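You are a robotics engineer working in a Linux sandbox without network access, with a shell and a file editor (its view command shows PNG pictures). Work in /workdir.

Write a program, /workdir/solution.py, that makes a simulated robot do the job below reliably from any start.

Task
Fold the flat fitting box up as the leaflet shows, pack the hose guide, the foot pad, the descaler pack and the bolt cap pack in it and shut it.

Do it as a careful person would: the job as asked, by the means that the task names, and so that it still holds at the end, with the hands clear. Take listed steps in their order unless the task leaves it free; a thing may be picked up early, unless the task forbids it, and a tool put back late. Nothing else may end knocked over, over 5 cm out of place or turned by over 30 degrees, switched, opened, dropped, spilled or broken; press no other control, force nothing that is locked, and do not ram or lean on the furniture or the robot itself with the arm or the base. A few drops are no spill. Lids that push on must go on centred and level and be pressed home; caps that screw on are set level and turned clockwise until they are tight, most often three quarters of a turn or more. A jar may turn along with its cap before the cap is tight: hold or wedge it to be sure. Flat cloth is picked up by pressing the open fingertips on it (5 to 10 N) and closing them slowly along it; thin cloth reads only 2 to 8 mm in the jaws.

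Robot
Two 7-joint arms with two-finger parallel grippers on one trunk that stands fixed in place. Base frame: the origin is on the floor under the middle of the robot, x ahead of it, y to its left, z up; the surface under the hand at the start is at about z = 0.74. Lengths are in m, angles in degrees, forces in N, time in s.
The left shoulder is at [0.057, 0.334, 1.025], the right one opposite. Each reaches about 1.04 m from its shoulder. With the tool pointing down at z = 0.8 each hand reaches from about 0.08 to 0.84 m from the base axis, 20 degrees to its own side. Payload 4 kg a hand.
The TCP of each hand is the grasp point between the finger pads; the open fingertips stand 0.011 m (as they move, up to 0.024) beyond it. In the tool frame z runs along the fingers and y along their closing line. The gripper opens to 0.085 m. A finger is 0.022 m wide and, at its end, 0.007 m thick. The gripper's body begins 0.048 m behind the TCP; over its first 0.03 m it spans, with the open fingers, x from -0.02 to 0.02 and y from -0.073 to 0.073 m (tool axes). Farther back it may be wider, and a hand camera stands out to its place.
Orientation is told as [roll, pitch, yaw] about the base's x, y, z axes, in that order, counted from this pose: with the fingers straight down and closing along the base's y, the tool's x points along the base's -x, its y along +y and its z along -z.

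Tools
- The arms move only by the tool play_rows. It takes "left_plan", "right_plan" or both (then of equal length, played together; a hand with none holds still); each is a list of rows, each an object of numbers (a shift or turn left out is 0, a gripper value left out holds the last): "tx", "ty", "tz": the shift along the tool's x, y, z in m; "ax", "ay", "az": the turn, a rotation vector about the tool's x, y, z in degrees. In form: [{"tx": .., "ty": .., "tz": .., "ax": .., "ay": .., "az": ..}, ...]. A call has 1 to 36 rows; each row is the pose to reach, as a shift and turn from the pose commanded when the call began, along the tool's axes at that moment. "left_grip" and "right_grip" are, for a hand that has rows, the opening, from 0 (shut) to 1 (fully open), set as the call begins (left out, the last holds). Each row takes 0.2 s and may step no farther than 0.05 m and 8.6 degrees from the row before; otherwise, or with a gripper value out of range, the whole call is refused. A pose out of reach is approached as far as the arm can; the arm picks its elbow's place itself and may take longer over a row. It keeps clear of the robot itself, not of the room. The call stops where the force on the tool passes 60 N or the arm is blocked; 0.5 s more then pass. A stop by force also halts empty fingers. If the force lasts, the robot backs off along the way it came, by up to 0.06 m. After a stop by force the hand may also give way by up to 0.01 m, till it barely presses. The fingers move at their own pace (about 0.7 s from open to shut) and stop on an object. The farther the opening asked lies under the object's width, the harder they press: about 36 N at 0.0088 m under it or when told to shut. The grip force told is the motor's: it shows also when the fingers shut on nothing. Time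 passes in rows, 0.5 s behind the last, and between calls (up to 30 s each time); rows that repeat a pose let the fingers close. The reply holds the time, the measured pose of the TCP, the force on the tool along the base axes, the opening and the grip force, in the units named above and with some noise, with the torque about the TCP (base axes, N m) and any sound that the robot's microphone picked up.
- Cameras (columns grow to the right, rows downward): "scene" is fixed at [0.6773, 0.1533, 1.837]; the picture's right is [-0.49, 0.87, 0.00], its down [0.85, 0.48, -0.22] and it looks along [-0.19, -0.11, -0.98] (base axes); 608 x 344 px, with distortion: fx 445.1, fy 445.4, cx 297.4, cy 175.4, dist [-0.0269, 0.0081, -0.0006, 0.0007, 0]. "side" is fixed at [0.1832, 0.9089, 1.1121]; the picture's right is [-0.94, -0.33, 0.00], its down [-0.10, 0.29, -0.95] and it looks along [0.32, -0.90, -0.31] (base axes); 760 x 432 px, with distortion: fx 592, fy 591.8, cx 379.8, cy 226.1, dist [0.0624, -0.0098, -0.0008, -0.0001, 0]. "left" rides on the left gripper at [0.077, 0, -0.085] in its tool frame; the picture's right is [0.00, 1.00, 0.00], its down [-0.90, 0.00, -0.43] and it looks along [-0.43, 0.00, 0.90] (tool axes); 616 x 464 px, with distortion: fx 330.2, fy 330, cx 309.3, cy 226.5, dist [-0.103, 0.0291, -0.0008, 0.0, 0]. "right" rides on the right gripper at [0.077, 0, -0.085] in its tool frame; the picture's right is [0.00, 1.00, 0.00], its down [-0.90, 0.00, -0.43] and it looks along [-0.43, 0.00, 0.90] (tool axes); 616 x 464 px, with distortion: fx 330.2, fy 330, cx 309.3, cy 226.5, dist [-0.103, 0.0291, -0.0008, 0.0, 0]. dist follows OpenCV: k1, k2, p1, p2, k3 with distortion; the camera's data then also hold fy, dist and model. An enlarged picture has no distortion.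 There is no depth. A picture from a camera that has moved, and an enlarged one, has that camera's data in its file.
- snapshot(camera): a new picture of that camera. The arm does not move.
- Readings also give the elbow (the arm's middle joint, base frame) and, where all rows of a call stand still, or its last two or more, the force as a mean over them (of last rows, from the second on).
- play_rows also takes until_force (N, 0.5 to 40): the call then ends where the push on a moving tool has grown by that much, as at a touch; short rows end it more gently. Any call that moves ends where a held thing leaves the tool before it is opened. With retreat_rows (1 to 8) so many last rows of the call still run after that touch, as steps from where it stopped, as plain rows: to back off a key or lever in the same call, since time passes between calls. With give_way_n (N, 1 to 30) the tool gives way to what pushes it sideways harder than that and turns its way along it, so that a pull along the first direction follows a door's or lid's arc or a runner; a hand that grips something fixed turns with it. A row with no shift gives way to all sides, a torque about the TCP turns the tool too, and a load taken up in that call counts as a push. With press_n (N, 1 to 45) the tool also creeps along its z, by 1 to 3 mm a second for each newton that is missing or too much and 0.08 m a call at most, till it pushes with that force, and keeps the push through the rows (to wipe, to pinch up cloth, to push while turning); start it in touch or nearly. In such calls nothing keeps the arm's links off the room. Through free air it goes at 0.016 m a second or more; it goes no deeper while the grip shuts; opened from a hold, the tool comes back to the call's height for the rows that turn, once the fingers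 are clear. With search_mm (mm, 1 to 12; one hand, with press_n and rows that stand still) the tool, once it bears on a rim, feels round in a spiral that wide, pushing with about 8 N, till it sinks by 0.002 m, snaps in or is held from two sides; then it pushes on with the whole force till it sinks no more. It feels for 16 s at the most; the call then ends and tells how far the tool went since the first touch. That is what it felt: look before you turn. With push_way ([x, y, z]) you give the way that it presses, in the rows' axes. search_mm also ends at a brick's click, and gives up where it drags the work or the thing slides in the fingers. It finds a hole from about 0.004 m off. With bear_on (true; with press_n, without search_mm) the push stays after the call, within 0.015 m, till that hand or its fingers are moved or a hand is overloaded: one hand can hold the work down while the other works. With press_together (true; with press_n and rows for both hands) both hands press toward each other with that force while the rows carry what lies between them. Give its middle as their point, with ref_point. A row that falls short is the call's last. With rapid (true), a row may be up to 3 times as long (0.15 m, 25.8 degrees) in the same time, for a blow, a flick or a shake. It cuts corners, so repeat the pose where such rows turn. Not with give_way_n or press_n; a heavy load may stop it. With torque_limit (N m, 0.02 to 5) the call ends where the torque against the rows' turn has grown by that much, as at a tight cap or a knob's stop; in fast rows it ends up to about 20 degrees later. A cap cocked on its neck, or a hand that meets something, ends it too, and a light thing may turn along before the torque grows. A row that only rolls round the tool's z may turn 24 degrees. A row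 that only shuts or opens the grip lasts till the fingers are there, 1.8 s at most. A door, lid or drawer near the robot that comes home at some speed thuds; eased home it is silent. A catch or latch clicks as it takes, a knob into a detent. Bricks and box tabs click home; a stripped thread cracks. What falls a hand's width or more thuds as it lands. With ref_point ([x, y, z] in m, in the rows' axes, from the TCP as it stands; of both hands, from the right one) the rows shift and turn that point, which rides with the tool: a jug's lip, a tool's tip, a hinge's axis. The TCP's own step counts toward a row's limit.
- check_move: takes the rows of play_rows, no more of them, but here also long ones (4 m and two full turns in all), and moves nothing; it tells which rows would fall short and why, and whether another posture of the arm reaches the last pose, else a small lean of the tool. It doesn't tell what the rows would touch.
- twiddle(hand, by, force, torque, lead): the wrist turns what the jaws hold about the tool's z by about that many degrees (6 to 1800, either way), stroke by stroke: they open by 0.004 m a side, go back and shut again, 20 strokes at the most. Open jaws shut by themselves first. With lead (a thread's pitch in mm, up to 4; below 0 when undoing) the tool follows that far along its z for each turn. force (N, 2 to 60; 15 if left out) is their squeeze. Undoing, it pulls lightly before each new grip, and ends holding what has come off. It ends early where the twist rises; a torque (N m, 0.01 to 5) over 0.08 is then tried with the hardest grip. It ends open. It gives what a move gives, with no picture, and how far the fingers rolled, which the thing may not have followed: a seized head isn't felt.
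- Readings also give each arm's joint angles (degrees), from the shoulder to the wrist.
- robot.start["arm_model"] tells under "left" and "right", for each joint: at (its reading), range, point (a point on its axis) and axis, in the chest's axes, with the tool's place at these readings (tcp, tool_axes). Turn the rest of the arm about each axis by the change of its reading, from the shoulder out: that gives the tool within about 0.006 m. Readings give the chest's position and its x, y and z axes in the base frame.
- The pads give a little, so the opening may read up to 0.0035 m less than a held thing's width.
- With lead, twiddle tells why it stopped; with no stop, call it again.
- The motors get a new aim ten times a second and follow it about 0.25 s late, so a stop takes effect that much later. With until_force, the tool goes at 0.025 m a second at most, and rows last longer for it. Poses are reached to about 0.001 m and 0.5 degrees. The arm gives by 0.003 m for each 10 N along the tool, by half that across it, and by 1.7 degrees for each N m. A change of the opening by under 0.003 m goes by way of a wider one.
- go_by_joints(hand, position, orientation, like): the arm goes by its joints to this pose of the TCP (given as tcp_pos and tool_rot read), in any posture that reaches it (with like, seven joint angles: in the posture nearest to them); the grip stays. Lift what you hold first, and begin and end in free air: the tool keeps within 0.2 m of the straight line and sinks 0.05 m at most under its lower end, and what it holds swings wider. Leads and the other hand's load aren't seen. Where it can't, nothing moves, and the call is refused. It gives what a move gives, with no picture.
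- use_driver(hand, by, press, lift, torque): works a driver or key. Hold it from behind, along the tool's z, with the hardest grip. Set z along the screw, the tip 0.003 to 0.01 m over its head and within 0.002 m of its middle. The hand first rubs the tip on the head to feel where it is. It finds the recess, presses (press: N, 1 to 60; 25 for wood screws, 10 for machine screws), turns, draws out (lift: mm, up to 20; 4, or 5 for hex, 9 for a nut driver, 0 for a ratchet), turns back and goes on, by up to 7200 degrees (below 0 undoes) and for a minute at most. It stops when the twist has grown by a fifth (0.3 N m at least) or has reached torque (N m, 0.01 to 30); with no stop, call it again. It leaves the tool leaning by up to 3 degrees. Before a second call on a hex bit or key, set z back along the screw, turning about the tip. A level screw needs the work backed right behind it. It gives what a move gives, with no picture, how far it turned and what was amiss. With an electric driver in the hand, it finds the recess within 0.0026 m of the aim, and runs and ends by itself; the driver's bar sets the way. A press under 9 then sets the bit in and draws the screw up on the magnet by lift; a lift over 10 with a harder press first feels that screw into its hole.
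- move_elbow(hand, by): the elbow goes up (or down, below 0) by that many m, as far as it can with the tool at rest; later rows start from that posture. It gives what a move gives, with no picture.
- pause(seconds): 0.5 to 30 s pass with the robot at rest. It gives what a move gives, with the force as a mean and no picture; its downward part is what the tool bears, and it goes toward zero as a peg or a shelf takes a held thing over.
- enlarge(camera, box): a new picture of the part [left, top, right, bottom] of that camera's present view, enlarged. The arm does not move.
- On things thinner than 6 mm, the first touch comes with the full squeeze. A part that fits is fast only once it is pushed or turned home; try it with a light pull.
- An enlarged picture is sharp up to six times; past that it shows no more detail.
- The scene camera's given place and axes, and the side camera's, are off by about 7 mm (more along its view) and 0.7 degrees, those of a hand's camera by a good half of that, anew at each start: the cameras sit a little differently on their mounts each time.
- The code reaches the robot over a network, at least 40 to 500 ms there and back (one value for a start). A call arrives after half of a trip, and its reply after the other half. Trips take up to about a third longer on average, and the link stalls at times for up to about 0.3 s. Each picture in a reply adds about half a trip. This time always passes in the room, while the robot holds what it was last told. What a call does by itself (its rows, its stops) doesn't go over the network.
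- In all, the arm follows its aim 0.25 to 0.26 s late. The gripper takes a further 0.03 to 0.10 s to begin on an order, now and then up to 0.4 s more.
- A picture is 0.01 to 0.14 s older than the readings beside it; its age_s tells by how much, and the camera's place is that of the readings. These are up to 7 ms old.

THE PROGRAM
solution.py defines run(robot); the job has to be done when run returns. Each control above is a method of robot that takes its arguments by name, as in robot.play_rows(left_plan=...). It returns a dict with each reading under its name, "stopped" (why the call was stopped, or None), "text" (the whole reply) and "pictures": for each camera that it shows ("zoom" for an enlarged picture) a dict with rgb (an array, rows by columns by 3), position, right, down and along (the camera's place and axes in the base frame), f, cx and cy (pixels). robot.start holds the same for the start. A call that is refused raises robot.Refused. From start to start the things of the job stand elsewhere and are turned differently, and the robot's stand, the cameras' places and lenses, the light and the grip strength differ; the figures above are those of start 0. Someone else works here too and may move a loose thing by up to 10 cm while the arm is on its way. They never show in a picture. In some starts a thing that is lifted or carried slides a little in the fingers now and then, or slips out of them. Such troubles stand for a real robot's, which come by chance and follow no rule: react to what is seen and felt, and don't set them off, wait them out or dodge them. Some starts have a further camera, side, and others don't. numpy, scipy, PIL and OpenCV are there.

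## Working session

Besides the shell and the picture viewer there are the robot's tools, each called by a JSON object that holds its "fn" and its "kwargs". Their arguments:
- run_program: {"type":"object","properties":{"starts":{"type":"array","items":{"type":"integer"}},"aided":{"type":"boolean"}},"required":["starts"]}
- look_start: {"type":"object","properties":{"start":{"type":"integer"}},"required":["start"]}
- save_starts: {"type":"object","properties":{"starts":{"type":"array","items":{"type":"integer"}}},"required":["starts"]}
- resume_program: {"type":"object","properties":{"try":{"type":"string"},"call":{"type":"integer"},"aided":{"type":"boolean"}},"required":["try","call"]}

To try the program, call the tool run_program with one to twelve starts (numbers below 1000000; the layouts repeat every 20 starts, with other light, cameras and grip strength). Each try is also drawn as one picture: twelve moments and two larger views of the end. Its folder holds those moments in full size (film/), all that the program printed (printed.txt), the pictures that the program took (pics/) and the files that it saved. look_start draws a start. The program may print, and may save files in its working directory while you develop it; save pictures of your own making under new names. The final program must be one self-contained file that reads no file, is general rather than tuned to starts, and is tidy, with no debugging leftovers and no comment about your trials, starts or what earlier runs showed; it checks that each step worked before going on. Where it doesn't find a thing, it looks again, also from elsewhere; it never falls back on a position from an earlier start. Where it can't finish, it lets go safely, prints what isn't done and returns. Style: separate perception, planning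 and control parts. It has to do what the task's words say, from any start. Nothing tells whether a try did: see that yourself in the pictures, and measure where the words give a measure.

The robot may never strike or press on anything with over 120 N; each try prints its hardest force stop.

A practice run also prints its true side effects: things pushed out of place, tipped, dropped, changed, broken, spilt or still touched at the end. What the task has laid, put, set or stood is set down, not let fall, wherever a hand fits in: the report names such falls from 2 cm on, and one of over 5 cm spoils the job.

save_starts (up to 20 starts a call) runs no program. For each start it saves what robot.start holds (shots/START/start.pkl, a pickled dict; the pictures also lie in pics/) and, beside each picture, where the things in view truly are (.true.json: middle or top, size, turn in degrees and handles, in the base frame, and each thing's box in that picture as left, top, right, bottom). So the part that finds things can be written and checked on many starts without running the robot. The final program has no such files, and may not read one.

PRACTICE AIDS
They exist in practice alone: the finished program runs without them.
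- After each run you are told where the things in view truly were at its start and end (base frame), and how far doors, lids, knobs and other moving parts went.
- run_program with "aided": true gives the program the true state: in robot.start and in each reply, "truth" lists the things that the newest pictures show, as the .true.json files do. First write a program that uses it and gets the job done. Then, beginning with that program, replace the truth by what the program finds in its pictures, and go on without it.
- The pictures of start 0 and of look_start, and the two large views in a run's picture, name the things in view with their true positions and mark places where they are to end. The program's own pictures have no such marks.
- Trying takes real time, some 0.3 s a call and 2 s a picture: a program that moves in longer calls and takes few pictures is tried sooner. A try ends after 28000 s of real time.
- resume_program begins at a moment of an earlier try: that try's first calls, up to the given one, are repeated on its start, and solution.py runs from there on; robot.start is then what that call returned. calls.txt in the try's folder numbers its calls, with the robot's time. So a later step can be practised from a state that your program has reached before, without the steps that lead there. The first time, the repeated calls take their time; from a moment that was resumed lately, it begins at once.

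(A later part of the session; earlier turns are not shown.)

```bash
cd /workdir; ls; ls runs | tail -5; cat dev/lib.py
```

```text
__pycache__
dev
geo.py
last.sh
lay.py
lg.sh
lg2.sh
mk.sh
mont.py
pics
runs
shots
solution.py
start0
035_start0
036_start0
037_start0
038_start0
039_start0
import numpy as np, time, re, cv2
from scipy.spatial.transform import Rotation as Rot
np.set_printoptions(suppress=True,linewidth=200)
def print(*a):
    with open('log.txt','a') as f: f.write(' '.join(str(x) for x in a)+'\n')
R0=np.diag([-1.,1,-1])
X,Y,Z=np.eye(3)
def vec(*a): return np.array(a,float)
def sin(d): return np.sin(np.radians(d))
def cos(d): return np.cos(np.radians(d))
def turn(v): return Rot.from_rotvec(np.array(v,float),degrees=True).as_matrix()
def frame(R,p):
    T=np.eye(4);T[:3,:3]=R;T[:3,3]=p;return T
def at(T,p): return np.asarray(p,float)@T[:3,:3].T+T[:3,3]
def tiplen(w): return 10.3+np.sqrt(57.5**2-(w/2-5.7)**2)-44
def tip(w=0,side=0,x=0): return vec(x,side*w/2,tiplen(w))
class Aim:
    def __init__(s,p,yaw,lean=(0,0,0),pt=None):
        s.p=np.array(p,float);s.yaw=float(yaw);s.lean=np.array([*lean[:2],0.]);s.pt=tip() if pt is None else np.array(pt,float)
    @property
    def R(s): return turn(np.cross(Z,s.lean))@turn(Z*s.yaw)@R0
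    @property
    def T(s): R=s.R;return frame(R,s.p-R@s.pt)
    def about(s,pt): return Aim(at(s.T,pt),s.yaw,s.lean,pt)
    def plus(s,d): return Aim(s.p+d,s.yaw,s.lean,s.pt)
    def toward(s,o,k):
        a=s.about(o.pt);return Aim(a.p+(o.p-a.p)*k,a.yaw+(o.yaw-a.yaw)*k,a.lean+(o.lean-a.lean)*k,o.pt)
    @staticmethod
    def of(T,near,pt):
        up=-T[:3,2];h=np.hypot(*up[:2]);lean=vec(up[0],up[1],0)/max(h,1e-9)*np.degrees(np.arctan2(h,up[2]))
        M=turn(np.cross(Z,lean)).T@T[:3,:3]@R0;yaw=np.degrees(np.arctan2(M[1,0],M[0,0]))
        return Aim(at(T,pt),near+(yaw-near+180)%360-180,lean,pt)
def gap(A,B):
    return np.linalg.norm(A[:3,3]-B[:3,3]),np.degrees(Rot.from_matrix(A[:3,:3].T@B[:3,:3]).magnitude())
class Place:
    def __init__(s,p,yaw): s.p=np.array(p,float);s.yaw=yaw;s.R=turn(Z*yaw)
    def aim(s,p,yaw,lean=(0,0,0),pt=None): return Aim(s.p+s.R@p,s.yaw+yaw,s.R@[*lean[:2],0],pt)
    def local(s,p): return (p-s.p)@s.R
    def world(s,p): return s.p+np.asarray(p,float)@s.R.T
L,R='left','right'
class Rig:
    def __init__(s,robot,yaws=None):
        s.r=robot;s.meas={};s.F={};s.W={};s.J={};s.truth={};s.fresh=set();s.note(robot.start)
        s.cmd={h:Aim.of(s.meas[h],(yaws or {}).get(h,0),tip()) for h in(L,R)};s.t0=time.time();s.cams=dict(robot.start.get('pictures',{}))
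        for h in (L,R): s.resync(h)
    def note(s,r,pressed=False):
        if 'left_tcp_pos' in r:
            s.last=r
            for h in(L,R):
                s.meas[h]=frame(Rot.from_euler('xyz',r[h+'_tool_rot'],degrees=True).as_matrix()@R0,np.array(r[h+'_tcp_pos'])*1000)
                s.F[h]=np.array(r[h+'_wrist_force'] if pressed else r.get(h+'_mean force',r[h+'_wrist_force']));s.W[h]=r[h+'_gripper_width']*1000;s.J[h]=r[h+'_joint angles']
            for l in r['text'].split('\n'):
                if not re.match(r'(left|right)[_ ]|t:|chest|stop',l): print('   >>',l[:200])
        if r.get('truth'):
            s.fresh=set()
            for t in r['truth']: n=t['name'].replace('flat fitting box ','');s.truth[n]=t;s.fresh.add(n)
        return r
    def setbox(s,look=True):
        if look: s.zoom('scene',[0,0,0],300) if 'scene' in s.cams and hasattr(s,'box') else s.snap('scene')
        b=s.truth['flat fitting box'];s.box=Place([b['centre'][0]*1000,b['centre'][1]*1000,749],(b['yaw']+360)%360-180)
        return s.box
    def point(s,h,pt=None): return s.box.local(at(s.meas[h],s.cmd[h].pt if pt is None else pt))
    def unloaded(s,h):
        T=s.meas[h].copy();f=T[:3,:3].T@s.F[h]
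        if np.linalg.norm(f)>2: T[:3,3]-=T[:3,:3]@(f*0.62)
        return T
    def resync(s,h): s.cmd[h]=Aim.of(s.unloaded(h),s.cmd[h].yaw,s.cmd[h].pt)
    def go(s,P,step=40,swing=8,grip={},hold=0,way=None,**kw):
        P={h:(p if isinstance(p,list) else [p]) for h,p in P.items()}
        n=max(len(p) for p in P.values())
        for h in P: P[h]=[s.cmd[h]]+P[h]+[P[h][-1]]*(n-len(P[h]))
        rows={h:[] for h in P}
        for i in range(n):
            k=1
            while True:
                seg={h:[P[h][i].toward(P[h][i+1],j/k) for j in range(k+1)] for h in P}
                over=max(max(d/step,a/swing) for h in P for d,a in(gap(A.T,B.T) for A,B in zip(seg[h],seg[h][1:])))
                if abs(P[list(P)[0]][i].yaw-P[list(P)[0]][i+1].yaw)/k>90 or any(abs(P[h][i].yaw-P[h][i+1].yaw)/k>90 for h in P): k+=1;continue
                if over<=1.001: break
                k=max(k+1,int(k*over))
            for h in P: rows[h]+=seg[h][1:]
        for h in P: rows[h]+=[rows[h][-1]]*hold
        N=len(rows[h])
        for a in range(0,N,36):
            args=dict(kw)
            for h in P:
                inv=np.linalg.inv(s.cmd[h].T);pl=[]
                for A in rows[h][a:a+36]:
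                    D=inv@A.T;rv=Rot.from_matrix(D[:3,:3]).as_rotvec(degrees=True)
                    pl.append(dict(zip(('tx','ty','tz','ax','ay','az'),map(float,[*D[:3,3]/1000,*rv]))))
                args[h+'_plan']=pl
                if h in grip and a==0: args[h+'_grip']=float(min(1,grip[h]/85))
                if way is not None: args['push_way']=[float(v) for v in inv[:3,:3]@way]
            r=s.note(s.r.play_rows(**args),'press_n' in kw)
            for h in P:
                prev=s.cmd[h];s.cmd[h]=rows[h][min(N,a+36)-1]
                m=re.search(r'row (\d+)',r['stopped'] or '')
                if m:
                    k=min(int(m.group(1))-1+a,N-1);s.cmd[h]=rows[h][k]
                if r['stopped'] and "on the row's line" in r['stopped']:
                    A=rows[h][k-1] if k>a else prev;B=rows[h][k];d=B.T[:3,3]-A.T[:3,3]
                    s.cmd[h]=A.toward(B,(s.meas[h][:3,3]-A.T[:3,3])@d/(d@d) if d@d>1e-3 else 1)
                elif r['stopped'] or 'give_way_n' in kw: s.resync(h)
                elif 'press_n' in kw: s.cmd[h]=s.cmd[h].plus(way*((s.unloaded(h)[:3,3]-s.cmd[h].T[:3,3])@way))
                elif hold and a+36>=N and np.linalg.norm(s.F[h])<1.5 and 2<gap(s.cmd[h].T,s.meas[h])[0]<=12: print('  resync',h,np.round(s.meas[h][:3,3]-s.cmd[h].T[:3,3],1));s.resync(h)
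                elif gap(s.cmd[h].T,s.unloaded(h))[0]>12: print('  SHORT',h,gap(s.cmd[h].T,s.meas[h]),s.J[h]);s.resync(h)
            if r['stopped']: print('  STOP',r['stopped'][:150]);break
        return r
    def press(s,h,way,n,rows=8,**kw): return s.go({h:[s.cmd[h]]*rows},way=np.array(way,float),press_n=n,**kw)
    def rep(s,tag=''):
        o=f"{tag:10s} t={s.last.get('t')}"
        for h in(L,R): o+=f" | {h[0]} {np.round(s.point(h),1)} F{np.round(s.F[h]@s.box.R,1)} w{s.W[h]:.0f} j7={s.J[h][6]:.0f}"
        print(o)
    def angles(s,tag=''):
        o='    '+tag+' '
        for n,t in s.truth.items():
            if n in s.fresh and abs(t.get('now',0))>0.7: o+=f"{n}={t['now']:.0f}; "
        b=s.truth['flat fitting box']
        print(re.sub(r'([a-z])[a-z]* (?=[a-z])',r'\1',o) if 0 else o.replace('right ','R').replace('left ','L').replace(' wall','').replace('front ear','fe').replace('back ear','be').replace('; ',' '),'box',np.round(s.box.local(np.array(b['centre'])*1000),1),round((b['yaw']-s.box.yaw)%360-180,1),b['tilt'])
    def snap(s,cam='scene'):
        r=s.note(s.r.snapshot(camera=cam));s.cams[cam]=r['pictures'][cam]
        return r['pictures'][cam]
    def zoom(s,cam,p,half=120):
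        if cam not in s.cams: s.snap(cam)
        c=s.cams[cam]
        d=s.box.world(p)/1000-c['position'];z=d@c['along']
        x=c['cx']+c['f']*(d@c['right'])/z;y=c['cy']+c['f']*(d@c['down'])/z;r=c['f']*half/1000/z
        H,W=c['rgb'].shape[:2]
        rr=s.note(s.r.enlarge(camera=cam,box=[int(max(0,x-r)),int(max(0,y-r*H/W)),int(min(W,x+r)),int(min(H,y+r*H/W))]))
        return rr['pictures']['zoom']
    def look(s,tag='',p=None,half=170,cam='side'): s.zoom(cam,p or getattr(s,'focus',(0,0,30)),half);s.angles(tag)
```

```bash
cd /workdir; cat dev/ops.py; for f in e1 e3_ridge e5 e6 e7; do echo "#### $f"; cat dev/$f.py; done
```

```text
OPEN=85
def finger(yaw,out,w=OPEN):
    side=np.sign((turn(Z*yaw)@Y)@out);return tip(w,side)
def hold_down(g,h,p,yaw,lean,force=42,w=0,z0=75):
    b=g.box;A=lambda z:b.aim([*p,z],yaw,lean,tip(w))
    lift=11*sin(np.linalg.norm(lean))
    g.go({h:A(z0)},grip={h:w});g.go({h:A(9+lift)},step=25,hold=1)
    g.press(h,-Z,force,rows=8 if force>30 else 10,bear_on=True);g.rep('hold');g.holder=(h,at(g.meas[h],tip(w)))
def follow(g):
    h,p=g.holder;q=at(g.meas[h],g.cmd[h].pt);g.box.p[:2]+=(q-p)[:2];g.holder=(h,q)
def let_go(g,h,z=90):
    g.go({h:g.cmd[h].plus(Z*35)},hold=1);g.resync(h);g.go({h:g.cmd[h].plus(Z*(z-20))})
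def lift_edge(g,h,hinge,out,length,yaw,top=62,z0=75,n=13,rows=5):
    b=g.box;pt=finger(yaw,out);hinge=vec(*hinge,0)
    A=lambda r,z,a:b.aim(hinge+out*r+Z*z,yaw,out*a,pt)
    g.go({h:A(length+6,z0,3)},grip={h:OPEN},hold=2);g.go({h:A(length+6,4,3)},step=25,hold=1)
    g.press(h,-Z,3,rows=7);g.rep('down')
    g.press(h,-b.R@out,n,rows=12);g.rep('edge')
    edge=(g.point(h)-hinge)@out;c=g.cmd[h]
    g.go({h:[c.plus(b.R@(-out*(length*(1-cos(a))+1.5*np.radians(a))+Z*length*sin(a))) for a in np.linspace(0,top,rows+1)[1:]]},step=50,hold=2);g.rep('lifted')
    g.look('lifted')
    g.go({h:[A(length-10,length,5),A(length+6,length-5,5),A(length+8,length+25,5)]},step=15,hold=2);g.look('sprung')
def tip_on(b,hinge,out,yaw,r,a,lean):
    e=out*cos(a)+Z*sin(a);n=out*sin(a)-Z*cos(a)
    return b.aim(hinge+e*r+n*5.5,yaw,out*lean,ball(0,-np.sign((turn(Z*yaw)@Y)@out)))
def fold(g,h,hinge,out,length,yaw,to,dwell=4,lean=8,**kw):
    b=g.box;lift_edge(g,h,hinge,out,length,yaw,**kw);hinge=vec(*hinge,1.5)
    g.go({h:b.aim(hinge+out*(length+18)+Z*(length+25),yaw,out*lean)},grip={h:0},hold=3)
    pt=ball(0,-np.sign((turn(Z*yaw)@Y)@out));lap=9
    def A(a,lap=lap):
        e=out*cos(a)+Z*sin(a);n=out*sin(a)-Z*cos(a)
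        if a+lean<90: p=hinge+e*length+n*1.5+(out*cos(lean)-Z*sin(lean))*4-(out*sin(lean)+Z*cos(lean))*lap
        else: p=hinge+e*(length-lap)+n*5.5
        return b.aim(p,yaw,out*lean,pt)
    g.go({h:[A(22).plus(b.R@out*8)]},step=25)
    g.go({h:[A(a) for a in np.linspace(22,62,6)]},hold=1);g.rep('62');g.look('62')
    g.go({h:[A(a) for a in np.linspace(70,min(135,to),9)]},hold=1);a=min(135,to)
    for k in range(8):
        d=g.point(h,pt)-hinge;now=np.degrees(np.arctan2(d[2],d@out)+np.arcsin(5.5/np.hypot(d[2],d@out)))
        g.rep(f'cr{now:.0f}');g.look('')
        if now>to-1.5 or np.linalg.norm(g.F[h])>28: break
        a+=min(12,(to-now)*1.4);g.go({h:A(a)},hold=1)
    g.note(g.r.pause(seconds=dwell));g.rep('dwelt');g.look('held')
    g.go({h:[A(x) for x in(140,120,100,85) if x<to]+[A(75).plus(Z*45)]},hold=2);g.look('free')
def fold_ear(g,h,su,sv,to=150,side=84,dwell=3):
    b=g.box
    def A(a,r=43,dz=0):
        z=10+10*max(0,sin(a));piv=vec(su*(89+z/np.tan(np.radians(side))),sv*78,z)
        e=Y*sv*cos(a)-X*su*sin(a);n=X*su*cos(a)+Y*sv*sin(a)
        return b.aim(piv+e*r+n*(11*abs(cos(a))+6*abs(sin(a))+1.5)+Z*dz,0,Y*sv*15+X*su*3*cos(a))
    g.go({h:A(-55,dz=65)},grip={h:0},hold=2);g.go({h:A(-55)},step=25)
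    g.go({h:[A(a) for a in np.linspace(-45,40,8)]},hold=2);g.rep('ear40');g.look('40')
    g.go({h:[A(a) for a in np.linspace(50,to,11)]},hold=2);g.rep('ear');g.note(g.r.pause(seconds=dwell));g.look('held')
    g.go({h:[A(to-25),A(to-50),A(to-65,dz=10),A(to-70,dz=60)]})
def ball(w,side): return vec(0,side*(w/2+3.5),tiplen(w)-3.5)
def lift_front(g,h=L,u=0):
    b=g.box;pt=finger(0,Y)
    A=lambda v,z,a:b.aim([u,v,z],0,Y*a,pt)
    g.go({h:A(197.5,60,5)},grip={h:OPEN},hold=2);g.go({h:A(197.5,4,5)},step=25,hold=1)
    g.press(h,-Z,3,rows=7);g.rep('down')
    g.press(h,-b.R@Y,13,rows=12);g.rep('edge')
    edge=g.point(h)[1];d=edge-191.5
    g.go({h:[A(edge-8-z*z/104-0.06*z,z,5) for z in(4,10,17,24,30)]},hold=2);g.rep('lifted');g.look('lifted',(0,80,40),130)
    g.go({h:[A(169+d,33,12),A(166+d,35,20),A(163+d,38,28)]},hold=1);g.rep('hooked')
    g.go({h:[A(81.5+d+90*cos(a),1.5+90*sin(a),28) for a in np.linspace(32,90,7)]},hold=2);g.rep('90');g.look('90',(0,80,40),130)
    g.go({h:[A(120,90,28),A(170,75,25),A(210,70,25)]},step=25,hold=2);g.look('free',(0,80,40),130)
def dirv(a): return vec(0,cos(a),sin(a))
def touching(b,c,n,yaw,lean):
    A=b.aim(c,yaw,lean,vec(0,0,tiplen(0)-3));m=A.R.T@(b.R@n)
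    return A.plus(b.R@n*(3+8*abs(m[0])+4*abs(m[1])))
def lid_aim(b,u,A,q,phi,lean,h=8,out=0):
    beta=min(90,180-A-h);hinge=vec(u,-81.5,1.5)+53.1*dirv(180-beta);corner=hinge+153*dirv(A)
    k=np.clip(q/8+0.5,0,1);n=dirv(A+90-k*phi)
    c=corner+(q*dirv(A) if q<0 else q*dirv(A-phi))+n*(1.5+out)
    return touching(b,c,n,0,lean)
def hold_front(g,u=70,force=22):
    b=g.box;A=lambda z:b.aim([u,73.5,z],0,Y*40)
    g.go({L:A(110)},grip={L:0},hold=2);g.go({L:A(65)},step=25,hold=2)
    g.press(L,-Z,force,rows=8,bear_on=True);g.rep('hold')
    f=g.F[L]@b.R;want=vec(0,0.12*force,0);d=(f-want)*0.6;d[2]=0
    g.go({L:[g.cmd[L].plus(b.R@d)]*5},way=-Z,press_n=force,bear_on=True);g.rep('eased')
#### e1
def run(robot):
    g=Rig(robot);g.setbox(False);b=g.box
    g.go({R:b.aim([0,-50,120],0,-Y*35),L:b.aim([100,40,120],90)},grip={R:0})
    hold_down(g,R,(0,-45),0,-Y*35);b=g.setbox()
    fold(g,L,(89,35),X,53,90,159)
    g.go({L:b.aim([0,90,130],0,Y*35)},grip={L:0},hold=2);let_go(g,R)
    g.go({R:b.aim([-100,-50,120],-90)},hold=2);b=g.setbox()
    hold_down(g,L,(0,45),0,Y*35);b=g.setbox()
    fold(g,R,(-89,-35),-X,53,-90,159)
    g.go({R:b.aim([-100,-110,120],0,-Y*15)},grip={R:0});b=g.setbox()
    fold_ear(g,R,-1,-1,side=90);g.look('free');b=g.setbox(False)
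    fold_ear(g,R,1,-1,side=90);g.look('free')
    g.go({R:b.aim([0,-90,130],0,-Y*35)},hold=2);let_go(g,L)
    g.go({L:b.aim([100,120,120],0,Y*15)},hold=2);b=g.setbox()
    hold_down(g,R,(0,-35),0,-Y*30,40);b=g.setbox()
    fold_ear(g,L,1,1,side=90);g.look('free');b=g.setbox(False)
    fold_ear(g,L,-1,1,side=90);g.look('free')
    g.go({L:b.aim([0,200,100],0)},grip={L:85});g.look('end')
#### e3_ridge
def run(robot):
    g=Rig(robot);g.snap('side');b=g.setbox();g.angles('start')
    lk=lambda t:(g.rep(t),g.look(t,(0,80,40),130))
    U=52
    C=lambda v,z,w:b.aim([U,v,z],0,Y*0,tip(w))
    g.go({L:C(78,25,9)},grip={L:0},hold=5);lk('w0')
    g.press(L,-Z,35,rows=8,bear_on=True);lk('Lpress')
    let_go(g,R,100);lk('free')
    v=g.point(L)[1]-1
    D=lambda z:b.aim([-52,v,z],0,-X*20)
    g.go({R:[b.aim([-70,0,110],0,-X*20-Y*10),D(100),D(68)]},hold=2);lk('over')
    for n in(15,25,35,45):
        g.press(R,-Z,n,rows=6);lk(f'p{n}')
    g.go({R:g.cmd[R].plus(Z*60)},hold=1)
    g.go({L:g.cmd[L].plus(Z*18)},hold=1);g.resync(L);lk('up')
    g.go({L:g.cmd[L]},grip={L:30},hold=3);g.go({L:g.cmd[L]},hold=3);lk('open')
#### e5
def run(robot):
    g=Rig(robot);g.snap('side');b=g.setbox();g.angles('start')
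    g.go({L:g.cmd[L].plus(Z*90),R:b.aim([-80,-60,130],0,-X*10)})
    g.go({L:b.aim([0,-100,130],0,Y*35),R:b.aim([0,-280,130],-90)},grip={L:0},hold=2)
    hold_down(g,L,(0,-170),0,Y*35);b=g.setbox()
    g.focus=(0,-200,30)
    fold(g,R,(84.5,-245),X,45,-90,153);b=g.setbox()
    fold(g,R,(-84.5,-245),-X,45,-90,153);b=g.setbox()
    g.go({R:b.aim([0,-330,120],0)},hold=2)
    fold(g,R,(0,-287.6),-Y,45.4,0,100);g.snap('scene');g.angles('end')
#### e6
def run(robot):
    g=Rig(robot);g.snap('side');b=g.setbox();g.angles('start')
    lk=lambda t:(g.rep(t),g.look(t,(0,-90,90),230))
    let_go(g,L,110);g.go({L:b.aim([70,74,120],0,Y*40),R:b.aim([0,-370,90],-15,-Y*40-X*10)},hold=2);b=g.setbox()
    hold_front(g);b=g.setbox()
    P=lambda A,out=0,phi=80:lid_aim(b,0,A,20,phi,-Y*40,h=min(10,(180-A)*0.4),out=out)
    S=P(180,10,57)
    g.go({R:[S.plus(-S.R[:,2]*60),S,P(180,0,65)]},step=20,hold=1);lk('hook')
    for As in((178,175,170,160),(150,140,130),(120,110,100),(90,85,78)):
        g.go({R:[P(A,0,80 if A<176 else 72) for A in As]},step=25,hold=1);lk(f'A{As[-1]}')
    g.note(g.r.pause(seconds=2))
    g.go({R:[P(A) for A in(90,105,120,135)]+[P(135,30)]},step=30,hold=2);lk('free');g.snap('scene');g.angles('end')
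#### e7
def run(robot):
    g=Rig(robot);g.snap('side');b=g.setbox();g.angles('start')
    lk=lambda t:(g.rep(t),g.look(t,(0,0,80),170))
    let_go(g,L,60);hold_front(g,50,30);b=g.setbox()
    U=-35
    P=lambda A,q,phi,lv,lu,h=6:lid_aim(b,U,A,q,phi,Y*lv-X*lu,h=h)
    S=P(158,-15,58,-50,5)
    g.go({R:[S.plus(b.R@vec(0,-60,110)),S.plus(b.R@vec(0,-45,35)),S]},step=30,hold=1);lk('behind')
    g.go({R:[P(A,-18,58,lv,5) for A,lv in((145,-50),(130,-48),(115,-45),(100,-40))]},step=25,hold=1);lk('100')
    g.go({R:[P(92,-60,58,-40,8),P(85,-100,58,-38,10),P(75,-98,58,-32,12)]},step=25,hold=1);lk('75')
    g.go({R:[P(62,-88,58,-22,18),P(54,-60,58,-12,22)]},step=20,hold=1);lk('54')
    g.go({R:[P(47,-35,58,-5,25),P(42,-8,58,0,30)]},step=20,hold=1);lk('42')
    g.go({R:[P(42,5,58,0,30),P(42,15,60,0,30),P(42,28,62,0,30)]},step=12,hold=1);lk('flap')
    g.go({R:[P(39,28,78,4,32),P(33,28,92,8,35)]},step=12,hold=1);lk('92')
    g.go({R:[P(27,28,104,8,35),P(21,28,110,8,35)]},step=12,hold=1);lk('21')
    g.go({R:[P(17,28,110,8,35),P(13.5,28,106,8,35)]},step=12,hold=1);lk('13')
    g.go({R:[g.cmd[R].plus(b.R@vec(0,14,4))]},step=20,hold=2);lk('off')
    T=lambda z:b.aim([U,45,z],0,-X*35)
    g.go({R:[g.cmd[R].plus(Z*50),T(120)]},hold=1);lk('over')
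    g.go({R:[T(95),T(76)]},step=12,hold=1);lk('part')
    g.go({L:[g.cmd[L].plus(Z*19),g.cmd[L].plus(b.R@vec(0,50,70))]},hold=2);g.resync(L);lk('Lgone')
    g.go({R:[T(59)]},step=8,hold=4);lk('pressed')
    g.go({R:T(130)});g.note(g.r.pause(seconds=3));lk('end');g.snap('scene');g.angles('end')
```

View /workdir/start0/pics/000_scene.png

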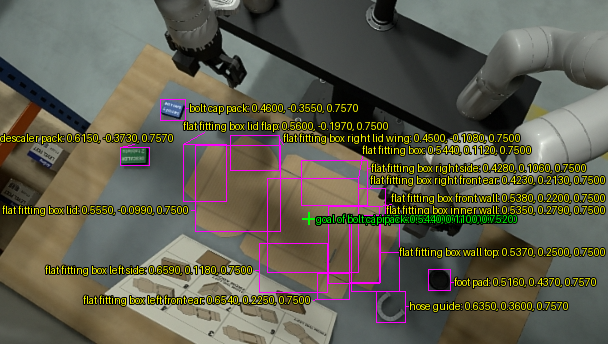

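View /workdir/pics/m.png

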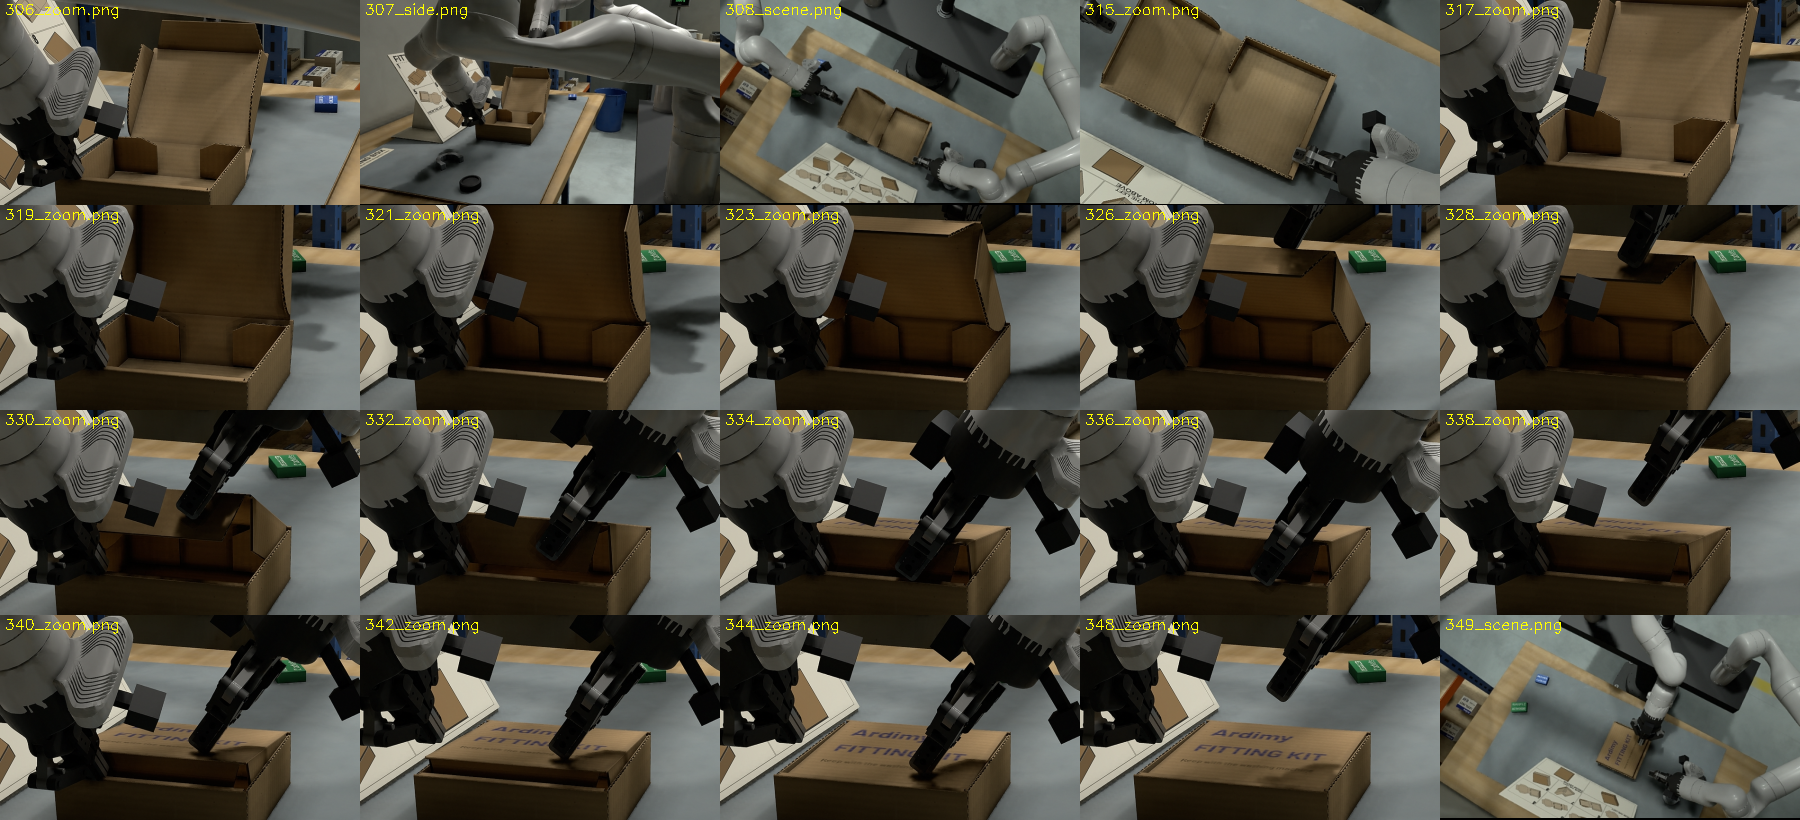

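```bash
cd /workdir; cat lay.py; python3 lay.py; cat geo.py mont.py last.sh lg.sh lg2.sh mk.sh; ls pics shots/0 shots/0/pics
```

```text
import json,glob,pickle,numpy as np
LAY=[]
for i in range(20):
    T={}
    for f in glob.glob(f'shots/{i}/pics/*.true.json'):
        for t in json.load(open(f))['things']: T[t['name']]=t
    LAY.append(T)
if __name__=='__main__':
  for i,T in enumerate(LAY):
    b=T['flat fitting box'];c=np.array(b['centre'][:2])*1000;a=np.radians(b['yaw']-180)
    Rm=np.array([[np.cos(a),-np.sin(a)],[np.sin(a),np.cos(a)]])
    s=pickle.load(open(f'shots/{i}/start.pkl','rb'));ch=np.array(s['chest position'])*1000
    def d(p,sg):
        w=c+Rm@p;return int(np.linalg.norm([w[0]-57-ch[0],w[1]-334*sg-ch[1],749+5+320-ch[2]]))
    it=' '.join(f"{n[:4]}({Rm.T@(np.array(T[n]['centre'][:2])*1000-c)}".replace('\n','') for n in())
    o=f"{i:2d} {c} z{b['centre'][2]} yaw{(b['yaw']+360)%360-180:4.0f} chest{ch.round()} "
    for n,p in(('farside',(106,0)),('fbear',(125,-110)),('ffear',(125,110)),('fwing',(94,-225)),('flap',(0,-300)),('inner',(0,155))):
        o+=f"| {n} L{d(p,1)} R{d(p,-1)} "
    print(o)
  for i,T in enumerate(LAY):
    b=T['flat fitting box'];c=np.array(b['centre'][:2])*1000;a=np.radians(b['yaw']-180)
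    Rm=np.array([[np.cos(a),-np.sin(a)],[np.sin(a),np.cos(a)]])
    print(i,*[f"{n[:4]}{(Rm.T@(np.array(T[n]['centre'][:2])*1000-c)).round()}" for n in('hose guide','foot pad','descaler pack','bolt cap pack') if n in T])
 0 [544. 112.] z0.75 yaw   3 chest[   0.   -0. 1025.] | farside L633 R746 | fbear L699 R707 | ffear L617 R828 | fwing L740 R636 | flap L726 R525 | inner L486 R769 
 1 [550.  99.] z0.75 yaw   0 chest[   0.   -0. 1025.] | farside L645 R740 | fbear L709 R698 | ffear L632 R824 | fwing L747 R624 | flap L728 R512 | inner L501 R768 
 2 [592. 107.] z0.75 yaw  -4 chest[   0.    0. 1025.] | farside L683 R775 | fbear L739 R728 | ffear L680 R860 | fwing L766 R649 | flap L737 R535 | inner L552 R809 
 3 [523. 104.] z0.75 yaw  -1 chest[   0.   -0. 1025.] | farside L619 R720 | fbear L682 R674 | ffear L607 R807 | fwing L721 R596 | flap L703 R483 | inner L477 R757 
 4 [451.   5.] z0.75 yaw  -4 chest[   0.    0. 1025.] | farside L604 R601 | fbear L680 R558 | ffear L575 R687 | fwing L734 R486 | flap L732 R378 | inner L443 R640 
 5 [511. 103.] z0.75 yaw  -6 chest[   0.    0. 1025.] | farside L611 R704 | fbear L669 R650 | ffear L606 R796 | fwing L701 R564 | flap L679 R447 | inner L478 R756 
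 6 [450. 160.] z0.75 yaw   3 chest[  -0.    0. 1025.] | farside L528 R707 | fbear L594 R655 | ffear L517 R798 | fwing L637 R571 | flap L627 R455 | inner L388 R756 
 7 [478.  92.] z0.75 yaw   2 chest[   0.    0. 1025.] | farside L580 R681 | fbear L652 R638 | ffear L558 R766 | fwing L700 R563 | flap L694 R452 | inner L427 R715 
 8 [489. -52.] z0.75 yaw   3 chest[   0.   -0. 1025.] | farside L660 R611 | fbear L747 R592 | ffear L615 R681 | fwing L811 R543 | flap L820 R450 | inner L485 R610 
 9 [448. 146.] z0.75 yaw  -3 chest[   0.    0. 1025.] | farside L535 R688 | fbear L595 R628 | ffear L530 R783 | fwing L632 R537 | flap L617 R419 | inner L403 R751 
10 [455. 208.] z0.75 yaw  -3 chest[  -0.   -0. 1025.] | farside L523 R737 | fbear L573 R671 | ffear L531 R835 | fwing L599 R574 | flap L574 R455 | inner L410 R807 
11 [434. 205.] z0.75 yaw  -3 chest[  -0.    0. 1025.] | farside L503 R721 | fbear L555 R653 | ffear L510 R820 | fwing L584 R555 | flap L562 R436 | inner L389 R795 
12 [568.  71.] z0.75 yaw  -4 chest[   0.    0. 1025.] | farside L675 R735 | fbear L736 R691 | ffear L665 R819 | fwing L770 R616 | flap L747 R503 | inner L535 R766 
13 [441.  45.] z0.75 yaw  -1 chest[  -0.   -0. 1025.] | farside L571 R620 | fbear L648 R575 | ffear L544 R707 | fwing L702 R500 | flap L701 R390 | inner L412 R661 
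14 [497.  77.] z0.75 yaw   1 chest[   0.    0. 1025.] | farside L604 R686 | fbear L675 R644 | ffear L583 R769 | fwing L722 R571 | flap L714 R461 | inner L451 R716 
15 [422. 162.] z0.75 yaw   2 chest[   0.    0. 1025.] | farside L502 R688 | fbear L568 R631 | ffear L491 R781 | fwing L612 R543 | flap L605 R426 | inner L363 R745 
16 [432.  71.] z0.75 yaw   1 chest[  -0.    0. 1025.] | farside L549 R632 | fbear L626 R585 | ffear L522 R719 | fwing L680 R509 | flap L681 R397 | inner L390 R674 
17 [487.  20.] z0.75 yaw  -2 chest[  -0.    0. 1025.] | farside L625 R642 | fbear L699 R603 | ffear L598 R725 | fwing L750 R533 | flap L745 R425 | inner L466 R671 
18 [440.  61.] z0.75 yaw   2 chest[   0.   -0. 1025.] | farside L560 R632 | fbear L638 R589 | ffear L530 R718 | fwing L694 R517 | flap L696 R407 | inner L398 R668 
19 [463. 122.] z0.75 yaw   0 chest[   0.   -0. 1025.] | farside L556 R687 | fbear L622 R635 | ffear L542 R777 | fwing L665 R553 | flap L655 R437 | inner L412 R735 
0 hose[104. 243.] foot[-11. 326.] desc[  46. -488.] bolt[-108. -462.]
1 hose[-48. 273.] foot[135. 246.] desc[  98. -384.] bolt[ -79. -470.]
2 hose[133. 206.] foot[-147.  245.] desc[ 121. -427.] bolt[-121. -482.]
3 hose[151. 301.] foot[ 19. 277.] desc[ 135. -432.] bolt[-107. -444.]
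4 hose[138. 234.] foot[ 38. 375.] desc[ -99. -477.] bolt[ -24. -389.]
5 hose[-28. 240.] foot[-128.  299.] desc[  41. -478.] bolt[ 148. -420.]
6 hose[-148.  218.] foot[-121.  299.] desc[   4. -473.] bolt[ -86. -379.]
7 hose[-143.  273.] foot[ 44. 318.] desc[ 117. -439.] bolt[-148. -336.]
8 hose[122. 306.] foot[-147.  248.] desc[ 151. -419.] bolt[ -53. -442.]
9 hose[ 31. 283.] foot[113. 296.] desc[  89. -429.] bolt[-105. -476.]
10 hose[122. 225.] foot[  2. 265.] desc[  18. -382.] bolt[ 150. -392.]
11 hose[108. 343.] foot[-159.  208.] desc[ 112. -442.] bolt[-119. -371.]
12 hose[ 42. 265.] foot[-87. 281.] desc[  69. -383.] bolt[ -82. -431.]
13 hose[107. 340.] foot[-74. 345.] desc[-124. -396.] bolt[ -87. -496.]
14 hose[ 75. 307.] foot[-54. 260.] desc[ 140. -443.] bolt[-141. -394.]
15 hose[-31. 305.] foot[-136.  287.] desc[ 150. -436.] bolt[-121. -406.]
16 hose[137. 208.] foot[ 23. 341.] desc[  23. -448.] bolt[ 109. -387.]
17 hose[ 24. 371.] foot[-121.  299.] desc[ 113. -364.] bolt[  55. -497.]
18 hose[-23. 237.] foot[-98. 345.] desc[ -40. -499.] bolt[ -84. -411.]
19 hose[ 90. 229.] foot[-56. 309.] desc[ 116. -382.] bolt[ -91. -390.]
import json,glob,numpy as np,cv2
from collections import defaultdict
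A=defaultdict(lambda: defaultdict(list))
for i in range(20):
    T={}
    for f in glob.glob(f'shots/{i}/pics/*.true.json'):
        for t in json.load(open(f))['things']: T[t['name']]=t
    b=T['flat fitting box']; c=np.array(b['centre'][:2])
    far=T.get('flat fitting box lid flap') or T['flat fitting box lid']
    d=c-np.array(far['centre'][:2]); a=np.arctan2(d[1],d[0])-np.pi/2
    R=np.array([[np.cos(a),np.sin(a)],[-np.sin(a),np.cos(a)]])
    for n,t in T.items():
        if 'box' in n or 'leaflet' in n:
            for k in('centre','pivot','top'):
                if k in t: A[n][k].append(R@(np.array(t[k][:2])-c))
            if 'handles' in t: A[n]['h'].append(R@(np.array(t['handles'][0][:2])-c))
            if 'leaflet' in n or 'board' in n: print(i,t,R@(np.array(t['centre'][:2])-c))
for n,d in A.items():
    print(n,{k:(np.round(np.mean(v,0)*1000,1).tolist(),len(v)) for k,v in d.items()})
def proj(c,P):
    d=P-np.array(c['position'])
    z=d@np.array(c['along']);x=d@np.array(c['right'])/z;y=d@np.array(c['down'])/z
    if 'dist' in c:
        k1,k2,p1,p2,k3=c['dist'];r2=x*x+y*y;g=1+k1*r2+k2*r2*r2
        x,y=x*g+2*p1*x*y+p2*(r2+2*x*x),y*g+p1*(r2+2*y*y)+2*p2*x*y
    return c['f']*x+c['cx'],c.get('fy',c['f'])*y+c['cy']
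a=np.radians(3.0);s=0.0003
U,V=np.meshgrid(np.arange(-0.16,0.16,s),np.arange(-0.35,0.22,s),indexing='ij')
P=np.stack([0.544+U*np.cos(a)-V*np.sin(a),0.112+U*np.sin(a)+V*np.cos(a),U*0+0.752],-1)
out=np.zeros(U.shape+(3,),np.uint8)
for n in ['021_left']+[f'0{k}_zoom' for k in range(22,30)]:
    c=json.load(open(f'runs/003_start0/pics/{n}.json'));im=cv2.imread(f'runs/003_start0/pics/{n}.png')
    x,y=proj(c,P);o=cv2.remap(im,x.astype('f4'),y.astype('f4'),cv2.INTER_LINEAR)
    m=(x>2)&(y>2)&(x<im.shape[1]-2)&(y<im.shape[0]-2);out[m]=o[m]
for u in range(-150,160,10):
    r=int((u/1000+0.16)/s);cv2.line(out,(0,r),(8,r),(0,255,255));cv2.putText(out,str(u),(10,r+4),0,0.35,(0,255,255))
for v in range(-340,220,20):
    r=int((v/1000+0.35)/s);cv2.line(out,(r,0),(r,8),(0,255,255));cv2.putText(out,str(v),(r-12,20),0,0.35,(0,255,255))
cv2.imwrite('pics/ortho.png',out)
import sys,cv2,numpy as np
def mont(files,out,cols=3,w=None,rot=False):
    ims=[cv2.imread(f) for f in files]
    if rot: ims=[i[::-1,::-1].copy() for i in ims]
    W=w or max(i.shape[1] for i in ims)
    ims=[cv2.resize(i,(W,int(i.shape[0]*W/i.shape[1])),interpolation=cv2.INTER_AREA if W<i.shape[1] else cv2.INTER_CUBIC) for i in ims]
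    H=max(i.shape[0] for i in ims)
    for i,f in zip(ims,files): cv2.putText(i,f.split('/')[-1],(4,14),0,0.5,(0,255,255),1)
    ims=[np.pad(i,((0,H-i.shape[0]),(0,0),(0,0))) for i in ims]
    while len(ims)%cols: ims.append(np.zeros_like(ims[0]))
    cv2.imwrite(out,np.vstack([np.hstack(ims[r:r+cols]) for r in range(0,len(ims),cols)]))
if __name__=='__main__':
    a=sys.argv[1:]
    rot='-r' in a
    a=[x for x in a if x!='-r']
    mont(a[3:],a[0],int(a[1]),int(a[2]) or None,rot)
#!/bin/bash
d=$(ls -d /workdir/runs/*/ | tail -1); echo $d; cat $d/log.txt | cut -c1-220
cd $d/pics; f=$(ls *.png | grep -v ^000_ ); [ -n "$f" ] && python3 /workdir/mont.py /workdir/pics/m.png ${1:-3} ${2:-600} $f
#!/bin/bash
d=$(ls -d /workdir/runs/*/ | tail -1); echo $d; grep -v "^down\|^edge\|^hold\|resync" $d/log.txt | sed 's/ j7=[0-9]*//g; s/  */ /g; s/\[ /[/g' | cut -c1-${1:-140}; tail -1 $d/calls.txt
#!/bin/bash
/workdir/lg.sh 240 | sed 's/Rside=89 //; s/Lside=89 //; s/front=90 //; s/top=88 //; s/inner=91 //; s/[RL]fe=90 //g; s/lid wing/w/g; s/lid flap/flap/'
#!/bin/bash
cd /workdir; cat dev/lib.py dev/ops.py dev/$1.py > solution.py; python3 -m py_compile solution.py
pics:
all_scene.png
m.png
m2.png
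ortho.png

shots/0:
pics
start.pkl

shots/0/pics:
000_left.json
000_left.png
000_left.true.json
000_right.json
000_right.png
000_right.true.json
000_scene.json
000_scene.png
000_scene.true.json
000_side.json
000_side.png
000_side.true.json
```

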